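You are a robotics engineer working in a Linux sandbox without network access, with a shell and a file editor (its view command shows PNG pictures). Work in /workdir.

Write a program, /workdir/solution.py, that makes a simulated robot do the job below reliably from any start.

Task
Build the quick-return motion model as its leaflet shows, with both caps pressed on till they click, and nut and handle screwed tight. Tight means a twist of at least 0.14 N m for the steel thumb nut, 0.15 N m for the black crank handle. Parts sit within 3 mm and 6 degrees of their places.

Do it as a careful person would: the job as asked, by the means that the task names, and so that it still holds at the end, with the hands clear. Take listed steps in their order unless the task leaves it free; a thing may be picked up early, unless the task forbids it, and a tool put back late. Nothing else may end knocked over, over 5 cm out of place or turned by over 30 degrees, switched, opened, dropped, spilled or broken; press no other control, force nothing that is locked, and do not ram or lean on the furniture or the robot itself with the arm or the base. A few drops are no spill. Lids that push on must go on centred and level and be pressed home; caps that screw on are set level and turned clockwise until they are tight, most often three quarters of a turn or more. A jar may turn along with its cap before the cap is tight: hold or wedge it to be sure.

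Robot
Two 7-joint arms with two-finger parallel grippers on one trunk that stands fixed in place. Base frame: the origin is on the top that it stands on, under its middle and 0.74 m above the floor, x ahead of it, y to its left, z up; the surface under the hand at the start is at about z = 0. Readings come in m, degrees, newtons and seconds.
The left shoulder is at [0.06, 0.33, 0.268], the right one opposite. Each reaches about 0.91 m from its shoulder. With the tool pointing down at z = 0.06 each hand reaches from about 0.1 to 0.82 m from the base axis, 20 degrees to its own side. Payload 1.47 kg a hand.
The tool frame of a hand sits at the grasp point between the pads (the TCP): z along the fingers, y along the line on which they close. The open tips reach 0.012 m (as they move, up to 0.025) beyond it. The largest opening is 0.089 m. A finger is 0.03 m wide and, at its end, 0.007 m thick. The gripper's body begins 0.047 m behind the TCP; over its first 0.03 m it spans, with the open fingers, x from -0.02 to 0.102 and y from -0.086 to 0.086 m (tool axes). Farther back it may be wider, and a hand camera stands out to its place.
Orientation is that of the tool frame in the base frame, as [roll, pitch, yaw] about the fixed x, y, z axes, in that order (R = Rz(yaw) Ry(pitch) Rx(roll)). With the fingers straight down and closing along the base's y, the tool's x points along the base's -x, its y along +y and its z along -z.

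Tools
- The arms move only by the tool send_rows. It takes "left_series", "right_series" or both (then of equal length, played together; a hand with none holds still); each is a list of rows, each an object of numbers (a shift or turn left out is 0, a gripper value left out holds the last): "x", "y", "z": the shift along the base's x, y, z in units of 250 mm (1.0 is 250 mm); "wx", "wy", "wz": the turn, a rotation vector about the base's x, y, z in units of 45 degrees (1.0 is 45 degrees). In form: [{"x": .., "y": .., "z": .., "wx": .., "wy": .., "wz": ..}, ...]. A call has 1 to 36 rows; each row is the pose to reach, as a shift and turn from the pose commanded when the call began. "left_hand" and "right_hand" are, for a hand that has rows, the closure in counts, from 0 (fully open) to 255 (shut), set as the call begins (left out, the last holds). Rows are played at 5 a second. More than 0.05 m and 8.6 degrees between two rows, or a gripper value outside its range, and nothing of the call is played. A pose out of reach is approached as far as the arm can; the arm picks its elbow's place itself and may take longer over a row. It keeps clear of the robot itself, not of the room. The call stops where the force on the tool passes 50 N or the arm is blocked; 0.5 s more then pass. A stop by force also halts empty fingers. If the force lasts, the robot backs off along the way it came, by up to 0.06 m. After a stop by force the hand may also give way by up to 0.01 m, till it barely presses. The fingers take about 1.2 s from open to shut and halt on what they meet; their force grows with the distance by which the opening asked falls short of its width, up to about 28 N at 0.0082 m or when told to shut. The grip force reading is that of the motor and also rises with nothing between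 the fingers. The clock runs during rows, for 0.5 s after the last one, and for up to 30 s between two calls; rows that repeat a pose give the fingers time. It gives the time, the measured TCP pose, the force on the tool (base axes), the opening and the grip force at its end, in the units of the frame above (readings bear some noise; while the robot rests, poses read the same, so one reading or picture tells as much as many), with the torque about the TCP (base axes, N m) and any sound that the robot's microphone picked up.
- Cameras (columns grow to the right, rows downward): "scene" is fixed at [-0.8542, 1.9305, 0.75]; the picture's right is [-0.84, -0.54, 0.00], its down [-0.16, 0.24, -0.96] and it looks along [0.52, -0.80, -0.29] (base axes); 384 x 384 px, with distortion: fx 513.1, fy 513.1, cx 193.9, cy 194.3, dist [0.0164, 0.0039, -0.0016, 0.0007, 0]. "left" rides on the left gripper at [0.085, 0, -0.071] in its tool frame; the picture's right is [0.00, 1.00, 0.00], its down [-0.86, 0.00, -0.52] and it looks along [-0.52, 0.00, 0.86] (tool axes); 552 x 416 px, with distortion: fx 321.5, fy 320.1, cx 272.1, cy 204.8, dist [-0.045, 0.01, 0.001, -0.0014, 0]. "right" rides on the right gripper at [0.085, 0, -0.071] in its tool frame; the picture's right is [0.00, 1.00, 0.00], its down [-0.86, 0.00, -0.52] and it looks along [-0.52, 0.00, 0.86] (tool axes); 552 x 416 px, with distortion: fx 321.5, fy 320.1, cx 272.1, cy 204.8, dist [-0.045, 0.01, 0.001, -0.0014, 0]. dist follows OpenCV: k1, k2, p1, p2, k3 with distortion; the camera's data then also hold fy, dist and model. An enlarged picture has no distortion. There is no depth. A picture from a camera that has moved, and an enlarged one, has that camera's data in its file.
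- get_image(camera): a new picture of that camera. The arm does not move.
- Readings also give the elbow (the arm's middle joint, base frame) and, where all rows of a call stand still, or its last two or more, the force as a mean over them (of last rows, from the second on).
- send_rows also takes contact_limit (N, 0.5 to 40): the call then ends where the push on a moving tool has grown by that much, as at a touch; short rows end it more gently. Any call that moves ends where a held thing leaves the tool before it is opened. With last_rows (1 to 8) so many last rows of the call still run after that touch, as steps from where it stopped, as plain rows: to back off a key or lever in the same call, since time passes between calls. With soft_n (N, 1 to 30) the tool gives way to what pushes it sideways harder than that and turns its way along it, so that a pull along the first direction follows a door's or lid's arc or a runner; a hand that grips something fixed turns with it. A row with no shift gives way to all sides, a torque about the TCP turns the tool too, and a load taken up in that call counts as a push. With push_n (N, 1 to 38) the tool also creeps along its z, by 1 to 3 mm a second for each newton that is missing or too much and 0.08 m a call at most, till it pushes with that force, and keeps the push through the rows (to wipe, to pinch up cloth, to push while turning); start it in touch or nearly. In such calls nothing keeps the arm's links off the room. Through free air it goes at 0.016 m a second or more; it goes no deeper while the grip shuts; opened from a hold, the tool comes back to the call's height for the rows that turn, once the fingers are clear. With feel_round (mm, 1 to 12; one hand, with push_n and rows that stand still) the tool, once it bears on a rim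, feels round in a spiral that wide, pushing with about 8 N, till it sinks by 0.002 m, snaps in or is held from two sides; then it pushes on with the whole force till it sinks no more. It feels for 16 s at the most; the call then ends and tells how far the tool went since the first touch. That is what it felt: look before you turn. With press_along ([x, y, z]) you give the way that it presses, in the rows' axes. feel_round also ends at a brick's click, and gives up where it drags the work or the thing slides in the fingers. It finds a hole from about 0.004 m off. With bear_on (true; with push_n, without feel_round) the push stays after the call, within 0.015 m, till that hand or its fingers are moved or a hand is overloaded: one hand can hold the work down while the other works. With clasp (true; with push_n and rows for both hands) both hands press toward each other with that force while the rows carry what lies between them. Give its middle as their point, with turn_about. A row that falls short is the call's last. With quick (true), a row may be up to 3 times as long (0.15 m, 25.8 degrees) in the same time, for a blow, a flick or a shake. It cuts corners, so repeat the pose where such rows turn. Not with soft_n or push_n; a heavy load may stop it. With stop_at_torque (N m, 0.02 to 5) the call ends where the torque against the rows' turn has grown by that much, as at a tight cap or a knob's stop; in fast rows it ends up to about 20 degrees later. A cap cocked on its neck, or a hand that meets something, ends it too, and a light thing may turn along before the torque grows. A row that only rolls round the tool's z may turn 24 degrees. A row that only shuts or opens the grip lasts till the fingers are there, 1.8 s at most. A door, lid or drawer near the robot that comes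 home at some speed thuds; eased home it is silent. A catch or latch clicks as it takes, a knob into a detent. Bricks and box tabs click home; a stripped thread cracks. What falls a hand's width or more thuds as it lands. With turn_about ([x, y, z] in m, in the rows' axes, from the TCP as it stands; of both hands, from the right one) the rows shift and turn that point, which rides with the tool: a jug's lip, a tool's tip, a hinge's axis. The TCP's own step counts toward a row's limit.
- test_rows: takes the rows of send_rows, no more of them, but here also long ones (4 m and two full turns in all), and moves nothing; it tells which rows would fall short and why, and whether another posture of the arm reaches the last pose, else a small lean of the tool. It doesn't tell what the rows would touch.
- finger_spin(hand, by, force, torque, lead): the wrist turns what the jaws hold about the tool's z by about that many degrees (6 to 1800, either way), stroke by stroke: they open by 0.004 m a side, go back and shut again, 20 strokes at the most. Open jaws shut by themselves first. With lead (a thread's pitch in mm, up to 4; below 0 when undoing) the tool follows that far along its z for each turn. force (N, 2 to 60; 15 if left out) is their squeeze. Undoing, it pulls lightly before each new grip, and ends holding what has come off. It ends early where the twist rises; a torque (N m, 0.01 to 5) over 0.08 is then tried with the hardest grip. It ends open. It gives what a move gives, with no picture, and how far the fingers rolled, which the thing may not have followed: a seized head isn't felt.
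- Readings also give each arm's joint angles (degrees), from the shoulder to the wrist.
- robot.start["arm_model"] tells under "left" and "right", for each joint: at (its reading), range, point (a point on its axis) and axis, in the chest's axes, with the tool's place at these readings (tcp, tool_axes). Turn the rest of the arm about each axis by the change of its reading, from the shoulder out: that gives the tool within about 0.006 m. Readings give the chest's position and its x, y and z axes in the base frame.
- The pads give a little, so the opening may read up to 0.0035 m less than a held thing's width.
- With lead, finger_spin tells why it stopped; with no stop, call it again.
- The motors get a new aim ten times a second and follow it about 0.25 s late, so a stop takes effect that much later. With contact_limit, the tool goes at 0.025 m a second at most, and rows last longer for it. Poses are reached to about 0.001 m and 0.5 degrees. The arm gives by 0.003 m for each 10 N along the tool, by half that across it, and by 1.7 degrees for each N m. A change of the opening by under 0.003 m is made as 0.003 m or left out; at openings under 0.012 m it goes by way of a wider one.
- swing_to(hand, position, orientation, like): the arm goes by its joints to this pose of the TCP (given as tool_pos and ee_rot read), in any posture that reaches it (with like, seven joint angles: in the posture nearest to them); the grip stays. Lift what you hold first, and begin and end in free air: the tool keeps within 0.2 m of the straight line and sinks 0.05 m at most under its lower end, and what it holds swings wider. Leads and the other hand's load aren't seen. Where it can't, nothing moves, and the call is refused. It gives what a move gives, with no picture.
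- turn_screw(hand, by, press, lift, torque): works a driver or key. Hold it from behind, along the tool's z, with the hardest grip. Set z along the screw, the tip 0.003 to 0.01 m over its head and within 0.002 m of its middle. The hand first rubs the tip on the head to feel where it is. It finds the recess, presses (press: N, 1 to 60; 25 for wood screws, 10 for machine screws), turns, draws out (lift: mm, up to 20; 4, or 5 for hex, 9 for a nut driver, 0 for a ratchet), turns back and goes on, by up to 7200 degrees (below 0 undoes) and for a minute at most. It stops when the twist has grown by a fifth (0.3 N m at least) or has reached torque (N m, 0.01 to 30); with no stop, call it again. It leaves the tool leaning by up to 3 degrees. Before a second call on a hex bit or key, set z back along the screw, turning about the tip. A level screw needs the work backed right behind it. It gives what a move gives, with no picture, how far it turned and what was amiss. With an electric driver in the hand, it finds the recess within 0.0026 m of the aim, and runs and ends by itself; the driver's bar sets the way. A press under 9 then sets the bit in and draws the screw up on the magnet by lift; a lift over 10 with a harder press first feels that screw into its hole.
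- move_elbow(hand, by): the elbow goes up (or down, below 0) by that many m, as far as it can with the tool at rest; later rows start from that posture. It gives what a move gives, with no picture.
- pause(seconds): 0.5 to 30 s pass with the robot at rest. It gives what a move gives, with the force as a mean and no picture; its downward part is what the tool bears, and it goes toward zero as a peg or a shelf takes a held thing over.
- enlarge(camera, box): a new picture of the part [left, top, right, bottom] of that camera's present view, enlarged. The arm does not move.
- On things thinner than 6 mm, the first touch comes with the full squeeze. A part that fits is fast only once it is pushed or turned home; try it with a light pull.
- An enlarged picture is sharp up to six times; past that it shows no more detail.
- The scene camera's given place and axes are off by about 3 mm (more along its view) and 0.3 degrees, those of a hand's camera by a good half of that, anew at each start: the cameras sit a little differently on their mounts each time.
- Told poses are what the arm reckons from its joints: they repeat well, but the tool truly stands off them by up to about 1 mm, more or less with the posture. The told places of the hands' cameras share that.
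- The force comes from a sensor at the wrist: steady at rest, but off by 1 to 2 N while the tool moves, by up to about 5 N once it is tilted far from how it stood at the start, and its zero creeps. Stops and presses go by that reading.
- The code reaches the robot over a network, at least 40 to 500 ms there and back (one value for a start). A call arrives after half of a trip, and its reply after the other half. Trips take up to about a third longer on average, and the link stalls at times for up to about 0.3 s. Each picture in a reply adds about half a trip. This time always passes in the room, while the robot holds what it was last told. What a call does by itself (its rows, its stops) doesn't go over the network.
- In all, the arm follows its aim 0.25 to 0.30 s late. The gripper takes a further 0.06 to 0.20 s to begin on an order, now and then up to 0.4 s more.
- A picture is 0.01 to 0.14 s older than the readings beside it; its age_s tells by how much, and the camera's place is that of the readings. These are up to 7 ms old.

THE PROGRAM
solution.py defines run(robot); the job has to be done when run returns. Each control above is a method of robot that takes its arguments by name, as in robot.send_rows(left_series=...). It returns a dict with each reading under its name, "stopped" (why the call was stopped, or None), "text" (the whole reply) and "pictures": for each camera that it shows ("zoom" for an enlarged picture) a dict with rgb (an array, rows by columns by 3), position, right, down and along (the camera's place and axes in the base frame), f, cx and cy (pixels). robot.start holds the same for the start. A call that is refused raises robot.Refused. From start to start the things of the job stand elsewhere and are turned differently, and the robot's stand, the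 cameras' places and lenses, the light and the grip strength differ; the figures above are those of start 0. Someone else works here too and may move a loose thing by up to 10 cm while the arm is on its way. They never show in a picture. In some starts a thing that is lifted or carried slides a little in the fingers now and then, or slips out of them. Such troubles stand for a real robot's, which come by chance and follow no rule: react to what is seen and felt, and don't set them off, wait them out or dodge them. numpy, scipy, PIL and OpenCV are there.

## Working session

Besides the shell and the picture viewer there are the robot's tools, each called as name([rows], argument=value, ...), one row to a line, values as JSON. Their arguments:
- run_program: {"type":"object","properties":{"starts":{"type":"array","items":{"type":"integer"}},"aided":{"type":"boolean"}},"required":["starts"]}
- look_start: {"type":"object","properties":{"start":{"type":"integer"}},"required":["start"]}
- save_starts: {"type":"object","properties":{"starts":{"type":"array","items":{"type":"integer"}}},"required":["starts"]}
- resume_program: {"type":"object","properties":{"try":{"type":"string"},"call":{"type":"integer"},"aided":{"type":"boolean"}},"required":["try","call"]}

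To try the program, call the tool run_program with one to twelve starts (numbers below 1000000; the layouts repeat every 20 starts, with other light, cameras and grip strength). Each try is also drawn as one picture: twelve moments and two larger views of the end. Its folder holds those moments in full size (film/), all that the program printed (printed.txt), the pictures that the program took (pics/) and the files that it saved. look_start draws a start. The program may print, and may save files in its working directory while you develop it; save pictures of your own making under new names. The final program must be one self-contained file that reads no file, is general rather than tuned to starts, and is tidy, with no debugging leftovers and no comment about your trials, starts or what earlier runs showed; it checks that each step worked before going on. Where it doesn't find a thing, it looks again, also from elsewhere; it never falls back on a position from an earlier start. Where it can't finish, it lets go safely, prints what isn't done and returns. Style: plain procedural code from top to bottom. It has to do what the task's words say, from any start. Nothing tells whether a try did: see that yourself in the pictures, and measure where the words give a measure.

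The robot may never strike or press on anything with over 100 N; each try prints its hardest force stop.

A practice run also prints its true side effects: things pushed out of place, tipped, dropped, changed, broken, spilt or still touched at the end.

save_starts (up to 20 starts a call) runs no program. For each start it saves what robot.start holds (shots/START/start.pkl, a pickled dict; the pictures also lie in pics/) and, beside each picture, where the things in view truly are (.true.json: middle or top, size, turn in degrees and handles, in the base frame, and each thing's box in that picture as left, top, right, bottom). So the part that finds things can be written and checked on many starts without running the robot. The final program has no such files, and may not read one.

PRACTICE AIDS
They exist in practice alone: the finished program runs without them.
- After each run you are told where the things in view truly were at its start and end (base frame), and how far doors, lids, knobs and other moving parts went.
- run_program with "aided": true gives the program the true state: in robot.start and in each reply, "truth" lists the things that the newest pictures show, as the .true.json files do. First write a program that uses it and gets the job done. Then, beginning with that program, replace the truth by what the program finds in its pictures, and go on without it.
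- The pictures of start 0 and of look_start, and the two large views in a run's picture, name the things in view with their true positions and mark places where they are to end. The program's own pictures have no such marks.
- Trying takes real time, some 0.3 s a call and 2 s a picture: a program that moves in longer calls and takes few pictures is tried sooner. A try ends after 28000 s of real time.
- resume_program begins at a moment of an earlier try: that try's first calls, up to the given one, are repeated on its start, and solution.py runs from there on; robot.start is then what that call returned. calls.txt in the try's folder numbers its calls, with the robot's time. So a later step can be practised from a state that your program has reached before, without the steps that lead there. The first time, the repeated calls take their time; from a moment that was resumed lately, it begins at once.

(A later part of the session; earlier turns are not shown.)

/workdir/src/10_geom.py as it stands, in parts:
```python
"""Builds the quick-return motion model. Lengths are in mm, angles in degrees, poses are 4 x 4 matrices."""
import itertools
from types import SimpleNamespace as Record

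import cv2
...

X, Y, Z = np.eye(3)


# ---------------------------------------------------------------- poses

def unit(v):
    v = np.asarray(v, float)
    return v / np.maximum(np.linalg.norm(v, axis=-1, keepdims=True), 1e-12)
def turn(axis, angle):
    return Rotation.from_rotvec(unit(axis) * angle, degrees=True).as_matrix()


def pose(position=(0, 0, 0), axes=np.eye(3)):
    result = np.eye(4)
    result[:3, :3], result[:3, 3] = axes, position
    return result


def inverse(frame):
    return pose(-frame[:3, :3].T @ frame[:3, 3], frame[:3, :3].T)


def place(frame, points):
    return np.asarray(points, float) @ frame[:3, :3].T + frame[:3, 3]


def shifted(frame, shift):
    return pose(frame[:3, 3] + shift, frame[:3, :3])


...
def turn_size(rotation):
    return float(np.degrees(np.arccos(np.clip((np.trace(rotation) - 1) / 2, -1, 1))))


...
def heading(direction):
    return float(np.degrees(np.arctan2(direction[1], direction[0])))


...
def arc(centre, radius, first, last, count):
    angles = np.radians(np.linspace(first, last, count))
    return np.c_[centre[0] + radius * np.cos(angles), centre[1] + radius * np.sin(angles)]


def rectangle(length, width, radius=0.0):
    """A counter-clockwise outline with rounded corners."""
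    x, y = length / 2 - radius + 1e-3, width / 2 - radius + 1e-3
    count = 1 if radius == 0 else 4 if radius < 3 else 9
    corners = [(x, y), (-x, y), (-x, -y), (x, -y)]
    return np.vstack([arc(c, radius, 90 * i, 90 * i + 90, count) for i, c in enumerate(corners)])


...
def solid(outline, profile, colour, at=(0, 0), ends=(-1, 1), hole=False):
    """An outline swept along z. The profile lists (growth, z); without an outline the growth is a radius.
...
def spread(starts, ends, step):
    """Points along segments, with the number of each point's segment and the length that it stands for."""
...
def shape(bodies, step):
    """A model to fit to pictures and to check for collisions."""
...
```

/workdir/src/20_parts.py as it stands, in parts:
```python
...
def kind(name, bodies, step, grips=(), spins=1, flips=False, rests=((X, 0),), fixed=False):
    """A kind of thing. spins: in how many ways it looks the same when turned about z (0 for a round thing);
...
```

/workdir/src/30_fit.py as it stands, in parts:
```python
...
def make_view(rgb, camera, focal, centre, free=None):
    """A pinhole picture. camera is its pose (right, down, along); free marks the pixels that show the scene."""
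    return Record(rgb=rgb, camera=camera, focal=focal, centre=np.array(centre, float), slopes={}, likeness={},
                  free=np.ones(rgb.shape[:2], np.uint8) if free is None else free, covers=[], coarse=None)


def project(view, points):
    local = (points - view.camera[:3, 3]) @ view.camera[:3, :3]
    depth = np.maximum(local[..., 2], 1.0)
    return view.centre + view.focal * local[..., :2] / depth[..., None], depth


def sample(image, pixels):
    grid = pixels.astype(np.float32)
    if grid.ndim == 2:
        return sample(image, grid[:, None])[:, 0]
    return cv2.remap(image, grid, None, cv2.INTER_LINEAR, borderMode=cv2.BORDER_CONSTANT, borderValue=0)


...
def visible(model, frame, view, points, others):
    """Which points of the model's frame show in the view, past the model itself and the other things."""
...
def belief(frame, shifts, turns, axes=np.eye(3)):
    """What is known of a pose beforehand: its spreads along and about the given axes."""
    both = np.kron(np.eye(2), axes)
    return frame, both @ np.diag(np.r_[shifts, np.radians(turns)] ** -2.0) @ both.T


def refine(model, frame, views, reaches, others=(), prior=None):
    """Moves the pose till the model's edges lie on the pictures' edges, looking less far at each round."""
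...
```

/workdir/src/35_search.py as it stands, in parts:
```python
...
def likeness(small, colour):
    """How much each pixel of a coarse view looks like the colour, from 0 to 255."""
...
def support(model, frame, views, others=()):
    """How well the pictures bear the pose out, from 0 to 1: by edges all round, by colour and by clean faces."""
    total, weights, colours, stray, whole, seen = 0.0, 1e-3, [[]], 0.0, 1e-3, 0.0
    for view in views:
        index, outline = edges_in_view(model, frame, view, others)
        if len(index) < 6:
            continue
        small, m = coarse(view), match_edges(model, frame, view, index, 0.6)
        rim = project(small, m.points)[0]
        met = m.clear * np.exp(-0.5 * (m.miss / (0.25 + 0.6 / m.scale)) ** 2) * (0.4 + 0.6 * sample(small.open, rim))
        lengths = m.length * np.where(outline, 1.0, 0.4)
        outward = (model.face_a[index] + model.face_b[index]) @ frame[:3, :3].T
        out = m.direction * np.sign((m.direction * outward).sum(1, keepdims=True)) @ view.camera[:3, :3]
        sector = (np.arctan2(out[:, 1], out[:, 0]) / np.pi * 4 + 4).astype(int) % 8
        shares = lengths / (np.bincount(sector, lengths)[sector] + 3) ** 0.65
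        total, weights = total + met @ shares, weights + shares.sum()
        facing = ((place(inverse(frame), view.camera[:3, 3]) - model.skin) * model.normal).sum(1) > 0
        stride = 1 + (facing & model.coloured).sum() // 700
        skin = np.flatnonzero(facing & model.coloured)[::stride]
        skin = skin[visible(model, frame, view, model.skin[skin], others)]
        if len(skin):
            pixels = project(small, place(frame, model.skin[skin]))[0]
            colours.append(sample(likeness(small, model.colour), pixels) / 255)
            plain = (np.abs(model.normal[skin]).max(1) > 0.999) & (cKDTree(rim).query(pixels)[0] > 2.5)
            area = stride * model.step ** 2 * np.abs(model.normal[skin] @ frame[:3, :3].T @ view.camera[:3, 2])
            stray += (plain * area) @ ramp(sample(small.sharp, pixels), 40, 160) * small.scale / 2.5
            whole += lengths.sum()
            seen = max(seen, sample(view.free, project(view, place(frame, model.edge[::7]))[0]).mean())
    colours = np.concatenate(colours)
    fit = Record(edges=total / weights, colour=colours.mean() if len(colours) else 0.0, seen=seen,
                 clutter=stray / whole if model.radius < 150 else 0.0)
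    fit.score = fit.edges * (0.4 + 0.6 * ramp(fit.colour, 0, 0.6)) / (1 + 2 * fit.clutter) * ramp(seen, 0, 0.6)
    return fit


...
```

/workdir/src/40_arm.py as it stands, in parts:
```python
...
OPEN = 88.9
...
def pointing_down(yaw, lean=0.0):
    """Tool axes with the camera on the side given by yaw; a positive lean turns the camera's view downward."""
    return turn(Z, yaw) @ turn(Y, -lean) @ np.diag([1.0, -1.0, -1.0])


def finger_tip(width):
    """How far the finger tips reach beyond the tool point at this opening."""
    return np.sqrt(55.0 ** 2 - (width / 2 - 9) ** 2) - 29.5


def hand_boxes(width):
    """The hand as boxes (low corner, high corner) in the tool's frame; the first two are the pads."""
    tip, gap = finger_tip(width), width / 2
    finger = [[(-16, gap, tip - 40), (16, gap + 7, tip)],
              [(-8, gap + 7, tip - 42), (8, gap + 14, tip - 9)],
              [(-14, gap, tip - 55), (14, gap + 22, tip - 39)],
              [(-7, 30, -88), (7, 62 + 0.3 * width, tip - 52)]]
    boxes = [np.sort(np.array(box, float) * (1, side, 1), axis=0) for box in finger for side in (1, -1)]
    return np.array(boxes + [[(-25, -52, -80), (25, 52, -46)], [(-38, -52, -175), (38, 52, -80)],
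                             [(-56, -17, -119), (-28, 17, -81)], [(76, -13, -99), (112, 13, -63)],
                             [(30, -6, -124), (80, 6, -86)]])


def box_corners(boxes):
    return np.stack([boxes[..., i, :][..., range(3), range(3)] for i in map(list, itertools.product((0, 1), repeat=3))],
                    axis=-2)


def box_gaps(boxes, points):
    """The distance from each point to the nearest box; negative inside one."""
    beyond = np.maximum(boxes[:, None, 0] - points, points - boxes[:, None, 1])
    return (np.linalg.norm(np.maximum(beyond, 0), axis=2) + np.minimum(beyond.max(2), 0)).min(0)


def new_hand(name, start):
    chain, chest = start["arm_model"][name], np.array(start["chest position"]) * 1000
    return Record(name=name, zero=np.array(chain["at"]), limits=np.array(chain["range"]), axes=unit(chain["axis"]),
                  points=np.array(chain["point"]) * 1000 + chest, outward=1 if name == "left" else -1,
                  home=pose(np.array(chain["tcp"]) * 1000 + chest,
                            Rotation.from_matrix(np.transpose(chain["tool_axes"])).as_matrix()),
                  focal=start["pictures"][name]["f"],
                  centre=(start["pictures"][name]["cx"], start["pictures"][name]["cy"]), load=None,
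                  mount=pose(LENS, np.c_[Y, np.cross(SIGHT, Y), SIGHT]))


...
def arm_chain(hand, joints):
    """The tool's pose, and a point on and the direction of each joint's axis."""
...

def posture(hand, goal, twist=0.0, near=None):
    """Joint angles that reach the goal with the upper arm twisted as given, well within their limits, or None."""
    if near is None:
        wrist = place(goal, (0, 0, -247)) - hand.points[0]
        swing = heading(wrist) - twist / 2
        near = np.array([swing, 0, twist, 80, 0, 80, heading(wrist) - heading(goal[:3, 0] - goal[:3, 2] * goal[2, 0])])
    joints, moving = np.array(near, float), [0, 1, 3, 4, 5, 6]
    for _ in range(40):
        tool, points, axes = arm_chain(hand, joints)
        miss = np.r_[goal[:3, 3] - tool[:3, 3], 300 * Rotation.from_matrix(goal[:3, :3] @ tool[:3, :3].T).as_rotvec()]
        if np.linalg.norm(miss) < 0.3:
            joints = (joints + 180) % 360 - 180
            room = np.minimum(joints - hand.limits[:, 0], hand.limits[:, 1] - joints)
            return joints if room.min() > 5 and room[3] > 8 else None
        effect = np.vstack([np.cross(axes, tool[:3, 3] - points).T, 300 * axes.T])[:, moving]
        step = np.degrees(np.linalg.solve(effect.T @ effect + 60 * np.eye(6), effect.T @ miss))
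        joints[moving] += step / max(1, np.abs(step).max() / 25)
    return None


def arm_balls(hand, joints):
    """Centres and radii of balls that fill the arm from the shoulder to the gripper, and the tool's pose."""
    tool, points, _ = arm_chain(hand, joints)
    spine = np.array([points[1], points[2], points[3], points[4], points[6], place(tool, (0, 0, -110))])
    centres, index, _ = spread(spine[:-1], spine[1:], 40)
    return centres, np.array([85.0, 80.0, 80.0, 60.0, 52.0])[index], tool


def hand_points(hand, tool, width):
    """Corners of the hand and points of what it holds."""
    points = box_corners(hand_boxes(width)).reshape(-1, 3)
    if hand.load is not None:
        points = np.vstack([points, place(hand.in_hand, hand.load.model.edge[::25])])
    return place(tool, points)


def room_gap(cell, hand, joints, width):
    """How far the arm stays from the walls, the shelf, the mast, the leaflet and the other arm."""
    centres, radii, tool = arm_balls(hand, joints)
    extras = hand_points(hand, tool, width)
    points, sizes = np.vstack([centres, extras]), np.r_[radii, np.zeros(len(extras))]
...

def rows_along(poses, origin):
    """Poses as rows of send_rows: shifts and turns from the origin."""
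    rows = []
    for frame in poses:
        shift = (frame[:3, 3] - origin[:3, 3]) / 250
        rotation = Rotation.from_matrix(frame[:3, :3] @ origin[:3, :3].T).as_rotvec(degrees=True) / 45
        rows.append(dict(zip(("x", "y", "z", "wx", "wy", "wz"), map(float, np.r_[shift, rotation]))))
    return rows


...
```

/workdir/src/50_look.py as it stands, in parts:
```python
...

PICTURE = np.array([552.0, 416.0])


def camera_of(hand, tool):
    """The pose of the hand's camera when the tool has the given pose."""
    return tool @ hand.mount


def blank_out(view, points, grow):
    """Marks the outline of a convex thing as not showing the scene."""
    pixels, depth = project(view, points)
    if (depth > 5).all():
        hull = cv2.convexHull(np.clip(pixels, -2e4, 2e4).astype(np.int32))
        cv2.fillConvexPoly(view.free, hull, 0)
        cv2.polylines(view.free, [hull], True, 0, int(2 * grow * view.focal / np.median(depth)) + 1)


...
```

```bash
cd /workdir; python3 - <<'E'
s=open('src/10_geom.py').read()
s=s.replace("import itertools\nfrom types import SimpleNamespace as Record\n","import functools\nimport itertools\nfrom types import SimpleNamespace\n")
s=s.replace("X, Y, Z = np.eye(3)\n",'''X, Y, Z = np.eye(3)


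class Record(SimpleNamespace):
    """Named values; two records are equal only if they are the same one."""
    __eq__, __ne__, __hash__ = object.__eq__, object.__ne__, object.__hash__
''')
open('src/10_geom.py','w').write(s)

s=open('src/35_search.py').read()
a=s.index("        stride = 1 + (facing"); b=s.index("    colours = np.concatenate(colours)")
s=s[:a]+'''        skin = np.flatnonzero(facing & model.coloured)
        skin = skin[::1 + len(skin) // 200]
        skin = skin[visible(model, frame, view, model.skin[skin], others)]
        if len(skin):
            colours.append(sample(likeness(small, model.colour), project(small, place(frame, model.skin[skin]))[0]) / 255)
            seen = max(seen, sample(view.free, project(view, place(frame, model.edge[::7]))[0]).mean())
'''+s[b:]
s=s.replace("colours, stray, whole, seen = 0.0, 1e-3, [[]], 0.0, 1e-3, 0.0","colours, seen = 0.0, 1e-3, [[]], 0.0")
s=s.replace(",\n                 clutter=stray / whole if model.radius < 150 else 0.0)",", clutter=0)").replace(" / (1 + 2 * fit.clutter) *"," *")
open('src/35_search.py','w').write(s)

s=open('src/40_arm.py').read()
s=s.replace('''def hand_boxes(width):
    """The hand as boxes (low corner, high corner) in the tool's frame; the first two are the pads."""
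    tip, gap = finger_tip(width), width / 2
    finger = [[(-16, gap, tip - 40), (16, gap + 7, tip)],''','''@functools.cache
def hand_boxes(width):
    """The hand as boxes (low corner, high corner) in the tool's frame; the first two are the pads."""
    tip, gap = finger_tip(width), width / 2
    finger = [[(-15.5, gap, tip - 40), (15.5, gap + 7, tip)],''')
a=s.index("def posture(")
s=s[:a]+'''def posture(hand, goal, twist=0.0, near=None):
    """Joint angles that reach the goal with the upper arm twisted as given, well within their limits, or None."""
    if near is None:
        wrist = place(goal, (0, 0, -247)) - hand.points[0]
        swing = heading(wrist) - twist / 2
        near = np.array([swing, 0, twist, 80, 0, 80, heading(wrist) - heading(goal[:3, 0] - goal[:3, 2] * goal[2, 0])])
    joints, moving = np.array(near, float), [0, 1, 3, 4, 5, 6]
    for _ in range(25):
        tool, points, axes = arm_chain(hand, joints)
        miss = np.r_[goal[:3, 3] - tool[:3, 3], 300 * Rotation.from_matrix(goal[:3, :3] @ tool[:3, :3].T).as_rotvec()]
        if np.linalg.norm(miss) < 0.3:
            joints = (joints + 180) % 360 - 180
            room = np.minimum(joints - hand.limits[:, 0], hand.limits[:, 1] - joints)
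            return joints if room.min() > 4 and room[3] > 8 else None
        effect = np.vstack([np.cross(axes, tool[:3, 3] - points).T, 300 * axes.T])[:, moving]
        step = np.degrees(np.linalg.solve(effect.T @ effect + 60 * np.eye(6), effect.T @ miss))
        joints[moving] += step / max(1, np.abs(step).max() / 25)
    return None


def arm_balls(hand, joints):
    """Centres and radii of balls that fill the arm from the shoulder to the gripper, and the tool's pose."""
    tool, points, _ = arm_chain(hand, joints)
    spine = np.array([points[1], points[2], points[3], points[4], points[6], place(tool, (0, 0, -110))])
    centres, index, _ = spread(spine[:-1], spine[1:], 40)
    return centres, np.array([85.0, 80.0, 80.0, 60.0, 52.0])[index], tool


def hand_points(hand, tool, width):
    """Corners of the hand and points of what it holds."""
    points = box_corners(hand_boxes(round(width))).reshape(-1, 3)
    if hand.load is not None:
        points = np.vstack([points, place(hand.in_hand, hand.load.kind.cloud[::25])])
    return place(tool, points)


def room_gap(cell, hand, joints, width):
    """How far the arm stays from the table, the walls, the shelf, the mast, the leaflet and the arms' feet."""
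    centres, radii, tool = arm_balls(hand, joints)
    extras = hand_points(hand, tool, width)
    points, sizes = np.vstack([centres, extras]), np.r_[radii, np.zeros(len(extras))]
    fixtures = np.array([[(735, -2e3, -9), (2e3, 2e3, 2e3)], [(-2e3, -2e3, -9), (2e3, cell.wall, 2e3)],
                         [(490, -2e3, 640), (2e3, 2e3, 2e3)], [(-110, -50, -9), (55, 50, 85)],
                         [(-110, -30, 85), (75, 30, 130)], [(-220, -25, 130), (10, 25, 900)]])
    leaflet = np.array([[(0, -cell.leaflet_reach, 0), (150, cell.leaflet_reach, 300)]])
    gaps = np.minimum(box_gaps(fixtures, points),
                      box_gaps(leaflet, place(inverse(cell.leaflet @ pose(axes=turn(Y, LEAFLET_LEAN))), points)))
    feet = np.array([arm.points[0] * (1, 1, 0) + (0, 0, z) for arm in cell.hands for z in range(20, 280, 40)])
    own = np.linalg.norm(points[len(centres) - 4:, None] - feet, axis=2).min(1) - 52 - sizes[len(centres) - 4:]
    return min((gaps - sizes).min(), own.min(), (centres[:, 2] - radii).min() - 20)


def arms_gap(hand, joints, other, other_joints):
    """How far the two arms, and what they hold, stay from each other."""
    balls = []
    for arm, angles in ((hand, joints), (other, other_joints)):
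        centres, radii, tool = arm_balls(arm, angles)
        extras = hand_points(arm, tool, arm.width)[::3]
        balls.append((np.vstack([centres, extras]), np.r_[radii, np.full(len(extras), 12.0)]))
    (mine, my_radii), (theirs, their_radii) = balls
    return (np.linalg.norm(mine[:, None] - theirs, axis=2) - my_radii[:, None] - their_radii).min()


def reach(cell, hand, goal, width, margin=6.0, spare=0.0):
    """Joint angles for the goal that keep the margin from the room and let the wrist turn by spare, or None."""
    close = np.linalg.norm(goal[:3, 3] - hand.tool[:3, 3]) < 160 and turn_size(goal[:3, :3] @ hand.tool[:3, :3].T) < 25
    for twist in [None] * int(close) + [0, 35, -35, 70, -70]:
        joints = posture(hand, goal, near=hand.joints) if twist is None else posture(hand, goal, twist)
        if joints is not None and abs(joints[6]) < 171 - spare and room_gap(cell, hand, joints, width) > margin:
            return joints
    return None


'''+s[s.index("def rows_along("):]
s=s.replace('load=None,\n','load=None, tint=np.ones(3),\n')
open('src/40_arm.py','w').write(s)
E
cat > src/45_travel.py <<'E'
# ---------------------------------------------------------------- getting about

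CRUISE = 110.0


def other_hand(cell, hand):
    return cell.hands[hand is cell.hands[0]]


def standing(cell):
    """The things whose place is known and that no hand holds."""
    return [thing for thing in cell.things if thing.pose is not None and all(thing is not h.load for h in cell.hands)]


def surroundings(things, near=None):
    """What a hand must not touch, all or near a point: points on the things, and the boards as slabs."""
    points = np.vstack([np.zeros((0, 3))] + [place(thing.pose, thing.kind.cloud) for thing in things])
    return Record(points=points if near is None else points[np.linalg.norm(points - near, axis=1) < 190],
                  slabs=[(inverse(thing.pose), thing.kind.slab[None]) for thing in things if thing.kind.slab is not None])


def boxes_gap(around, frame, boxes):
    """How far boxes in the frame stay from the table and the surroundings; 10 stands for more."""
    corners = place(frame, box_corners(boxes).reshape(-1, 3))
    gap = min([10.0, corners[:, 2].min()] + [box_gaps(slab, place(back, corners)).min() for back, slab in around.slabs])
    points = place(inverse(frame), around.points[around.points[:, 2] > corners[:, 2].min() - gap])
    for group in (boxes[:6], boxes[6:]):
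        if gap > 0 and len(group):
            near = points[((points > group[:, 0].min(0) - gap) & (points < group[:, 1].max(0) + gap)).all(1)]
            gap = min(gap, box_gaps(group, near).min(initial=gap))
    return gap


def hand_gap(around, tool, width, margin=0.0):
    """How far the hand stays from the surroundings when it is grown sideways by the margin."""
    return boxes_gap(around, tool, hand_boxes(round(width)) + np.array([[-margin, -margin, 0], [margin, margin, 0]]))


def steps_between(first, last):
    count = 2 + int(np.abs((last - first) * (1, 1, 1, 1, 0.5, 0.5, 0.5)).max() / 3)
    return np.linspace(first, last, count + 1)[1:]


def way_is_clear(cell, hand, around, first, last):
    """Whether the arm can go by its joints from one posture to the other."""
    margin = min(4.0, room_gap(cell, hand, first, hand.width) - 1)
    for joints in steps_between(first, last):
        tool = arm_chain(hand, joints)[0]
        if room_gap(cell, hand, joints, hand.width) < margin:
            return False
        if hand_points(hand, tool, hand.width)[:, 2].min() < 80:
            load = [] if hand.load is None else [boxes_gap(around, tool @ hand.in_hand, hand.load.kind.model.bounds[None])]
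            if min([hand_gap(around, tool, hand.width)] + load) < 3:
                return False
    return True


def raised(hand, tool, level):
    return shifted(tool, Z * max(0.0, level - hand_points(hand, tool, hand.width)[:, 2].min()))


def routes(cell, hand, goal, joints):
    """Clear ways to the goal, the most direct first, as lists of (tool pose, joint angles)."""
    around = surroundings(standing(cell))
    middle = (hand.tool[:3, 3] + goal[:3, 3]) / 2
    stations = [pose((x, y, z), pointing_down(yaw)) for x, y, z in ((370, middle[1], 260), (380, 260 * hand.outward, 380))
                for yaw in (0, 70, -70)]
    for vias in [[]] + [via for level in (CRUISE, 200) for via in ([raised(hand, hand.tool, level)],
                        [raised(hand, goal, level)], [raised(hand, hand.tool, level), raised(hand, goal, level)])] + \
            [[raised(hand, hand.tool, 160), station, raised(hand, goal, 160)] for station in stations]:
        way = [(via, reach(cell, hand, via, hand.width)) for via in vias] + [(goal, joints)]
        postures = [hand.joints] + [angles for _, angles in way]
        if all(angles is not None for angles in postures) and \
                all(way_is_clear(cell, hand, around, a, b) for a, b in zip(postures, postures[1:])):
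            yield way


def postures_along(hand, way):
    stops = [hand.joints] + [joints for _, joints in way]
    return [joints for a, b in zip(stops, stops[1:]) for joints in steps_between(a, b)[::-2]]


def make_room(cell, hand, postures):
    """Parks the other arm if it is in the way of these postures; tells whether they are free."""
    other = other_hand(cell, hand)

    def gap(other_joints):
        return min(arms_gap(hand, joints, other, other_joints) for joints in postures)

    if gap(other.joints) > 25:
        return True
    for x, y, z in ((380, 330, 320), (330, 470, 320), (220, 580, 320), (300, 340, 440), (80, 640, 340)):
        goal = pose((x, y * other.outward, z), pointing_down(heading((x - 60, (y - 330) * other.outward))))
        joints = reach(cell, other, goal, other.width, margin=25)
        if joints is not None and gap(joints) > 50:
            for way in routes(cell, other, goal, joints):
                if min(arms_gap(other, angles, hand, hand.joints) for angles in postures_along(other, way)) > \
                        min(15, arms_gap(other, other.joints, hand, hand.joints) - 3) and follow(cell, other, way):
                    return True
    return False


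def follow(cell, hand, way):
    for goal, joints in way:
        try:
            if swing(cell, hand, goal, joints)["stopped"]:
                return False
        except cell.robot.Refused:
            return False
    return np.linalg.norm(hand.tool[:3, 3] - way[-1][0][:3, 3]) < 5


def travel(cell, hand, goal, joints=None):
    """Takes the tool to the goal through free air; tells whether it got there."""
    joints = reach(cell, hand, goal, hand.width) if joints is None else joints
    if joints is not None:
        for way in routes(cell, hand, goal, joints):
            began = hand.joints
            if make_room(cell, hand, postures_along(hand, way)) and follow(cell, hand, way):
                return True
            if np.abs(hand.joints - began).max() > 1:
                break
    return False


E
python3 - <<'E'
s=open('/workdir/src/50_look.py').read()
a=s.index("def blank_out("); 
s=s[:a]+'''@functools.cache
def finger_model(width):
    """The ends of the fingers, with their outline only, in the frame FINGER_FRAME of the tool."""
    bodies, tip = [], finger_tip(width)
    for side in (1, -1):
        for breadth, short, radius, inner, outer in ((29.4, 1.35, 2.8, 0, 1.93), (32, 0.2, 4, 1.93, 6.83)):
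            low, high = sorted(side * (width / 2 + depth) for depth in (inner, outer))
            bodies.append(solid(rectangle(breadth, 40, radius), [(0, low), (0, high)], "black", (0, 20 + short - tip)))
    model = shape(bodies, 1.0)
    model.length[model.edge[:, 1] > 24 - tip] = 0
    model.crease[:] = False
    return model


def blank_out(view, points, grow):
    """Marks the outline of a convex thing as not showing the scene."""
    pixels, depth = project(view, points)
    if (depth > 20).sum() > 2:
        hull = cv2.convexHull(np.clip(pixels[depth > 20], -2e4, 2e4).astype(np.int32))
        cv2.fillConvexPoly(view.free, hull, 0)
        cv2.polylines(view.free, [hull], True, 0, int(2 * grow * view.focal / np.median(depth[depth > 20])) + 1)


def blank_out_robot(cell, hand, view):
    """Marks what the arms, the hands and the mast hide."""
    ring = np.c_[arc((0, 0), 1, 0, 330, 12), np.zeros(12)]
    for box in hand_boxes(round(hand.width))[:8]:
        blank_out(view, place(hand.tool, box_corners(box)), 1.0)
    if hand.load is not None:
        for body in hand.load.kind.model.bodies:
            rings = [np.c_[body.at + body.corners + grow * body.mitre, np.full(len(body.corners), z)]
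                     for grow, z in body.profile]
            blank_out(view, place(hand.tool @ hand.in_hand, np.vstack(rings)), 1.5)
    for arm in cell.hands:
        foot = arm.points[0] * (1, 1, 0)
        blank_out(view, np.vstack([foot + 64 * ring] + [foot + 55 * ring + z * Z for z in range(10, 280, 30)]), 1)
    other = other_hand(cell, hand)
    for box in hand_boxes(round(other.width)):
        blank_out(view, place(other.tool, box_corners(box)), 4)
    blank_out(view, box_corners(np.array([(-110, -52, 0), (70, 52, 130)], float)), 1)


def enlargement(cell, hand, low, high):
    picture = cell.robot.enlarge(camera=hand.name, box=[*map(float, low), *map(float, high)])["pictures"]["zoom"]
    return make_view(picture["rgb"], camera_of(hand, hand.tool), picture["f"], (picture["cx"], picture["cy"]))


def whole_view(hand, tool):
    return make_view(np.zeros((416, 552), np.uint8), camera_of(hand, tool), hand.focal, hand.centre)


def joined(tiles):
    """Enlargements of one camera's view as one picture, with their exposures matched."""
    first, extent = tiles[0], np.round(tiles[0].centre - tiles[-1].centre).astype(int) + tiles[0].rgb.shape[1::-1]
    total, weight = np.zeros((*extent[::-1], 3), np.float32), np.zeros(extent[::-1], np.float32)
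    for tile in tiles:
        ratio = first.focal / tile.focal
        shift = np.c_[ratio * np.eye(2), first.centre - ratio * tile.centre]
        fade = cv2.distanceTransform(np.pad(np.ones(tile.rgb.shape[:2], np.uint8), 1), cv2.DIST_L1, 3)[1:-1, 1:-1]
        rgb = cv2.warpAffine(tile.rgb.astype(np.float32), shift, extent.tolist(), flags=cv2.INTER_CUBIC,
                             borderMode=cv2.BORDER_REPLICATE)
        fade = cv2.warpAffine(np.minimum(fade, 20), shift, extent.tolist())
        both = (fade > 2) & (weight > 2)
        if both.any():
            rgb *= np.median(total[both][:, 1] / weight[both] / (rgb[both][:, 1] + 0.5))
        total += rgb * fade[..., None]
        weight += fade
    rgb = total / np.maximum(weight, 1e-3)[..., None]
    return make_view(rgb * 128 / np.median(rgb[..., 1]), first.camera, first.focal, first.centre, np.uint8(weight > 0))


def photograph(cell, hand, points, margin, detail):
    """A picture of the points and a margin round them, with at least so many pixels to the millimetre."""
    pixels, depth = project(whole_view(hand, hand.tool), points)
    rim = margin * hand.focal / depth[:, None]
    low, high = np.clip((pixels - rim).min(0), 0, PICTURE - 20), np.clip((pixels + rim).max(0), 20, PICTURE)
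    share = np.clip(min(((high - low) / PICTURE).max(), hand.focal / depth.mean() / detail), 1 / 6, 1)
    size, lap = PICTURE * share, 24 * share
    counts = np.maximum(np.ceil((high - low - lap) / (size - lap) - 0.12), 1).astype(int)
    span = np.minimum(counts * (size - lap) + lap, PICTURE)
    low = np.clip((low + high - span) / 2, 0, PICTURE - span)
    spots = [np.linspace(first, first + extent, count) for first, extent, count in zip(low, span - size, counts)]
    view = joined([enlargement(cell, hand, corner, corner + size) for corner in np.array(list(itertools.product(*spots)))])
    view.rgb = np.float16(view.rgb / hand.tint)
    view.free = cv2.erode(view.free, np.ones((7, 7)), borderValue=0)
    return view


def look(cell, hand, points, margin, detail):
    """A picture of points on the table."""
    view = photograph(cell, hand, points, margin, detail)
    blank_out_robot(cell, hand, view)
    return view


def calibrate(hand, view):
    """Learns from a picture of the table and the open fingers how the camera sits and what tint it has."""
    fingers, nominal = finger_model(OPEN), hand.mount
    own = make_view(view.rgb, nominal, view.focal, view.centre, view.free)
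    seen = refine(fingers, FINGER_FRAME, [own], (6, 4, 2, 1), prior=belief(FINGER_FRAME, (5, 5, 5), (0.1, 0.1, 0.1)))
    seen = refine(fingers, seen, [own], (0.5, 0.3, 0.2), prior=belief(FINGER_FRAME, (3, 3, 3), (0.5, 0.5, 0.5)))
    hand.mount = FINGER_FRAME @ inverse(seen) @ nominal
    colours = view.rgb[:len(view.rgb) * 3 // 5:8, ::8].reshape(-1, 3).astype(float) + 5
    warmth = colours[:, 0] / colours[:, 2]
    grey = colours[(warmth > np.percentile(warmth, 55)) & (warmth < np.percentile(warmth, 90))]
    hand.tint = np.median(grey / grey[:, 1:2], axis=0) / (1.02, 1.0, 0.97)
    view.rgb, view.camera = np.float16(view.rgb / hand.tint), camera_of(hand, hand.tool)


'''
s=s.replace("PICTURE = np.array([552.0, 416.0])\n","PICTURE = np.array([552.0, 416.0])\nFINGER_FRAME = pose(axes=np.c_[X, -Z, Y])\n")
open('/workdir/src/50_look.py','w').write(s)
E
cd /workdir; python3 -c "
exec(open('dev/lib.py').read()); print(finger_tip(88.9),finger_tip(88.8),finger_tip(20))"
```

```text
12.551129592437825 12.593229859444143 25.49090833947008
```

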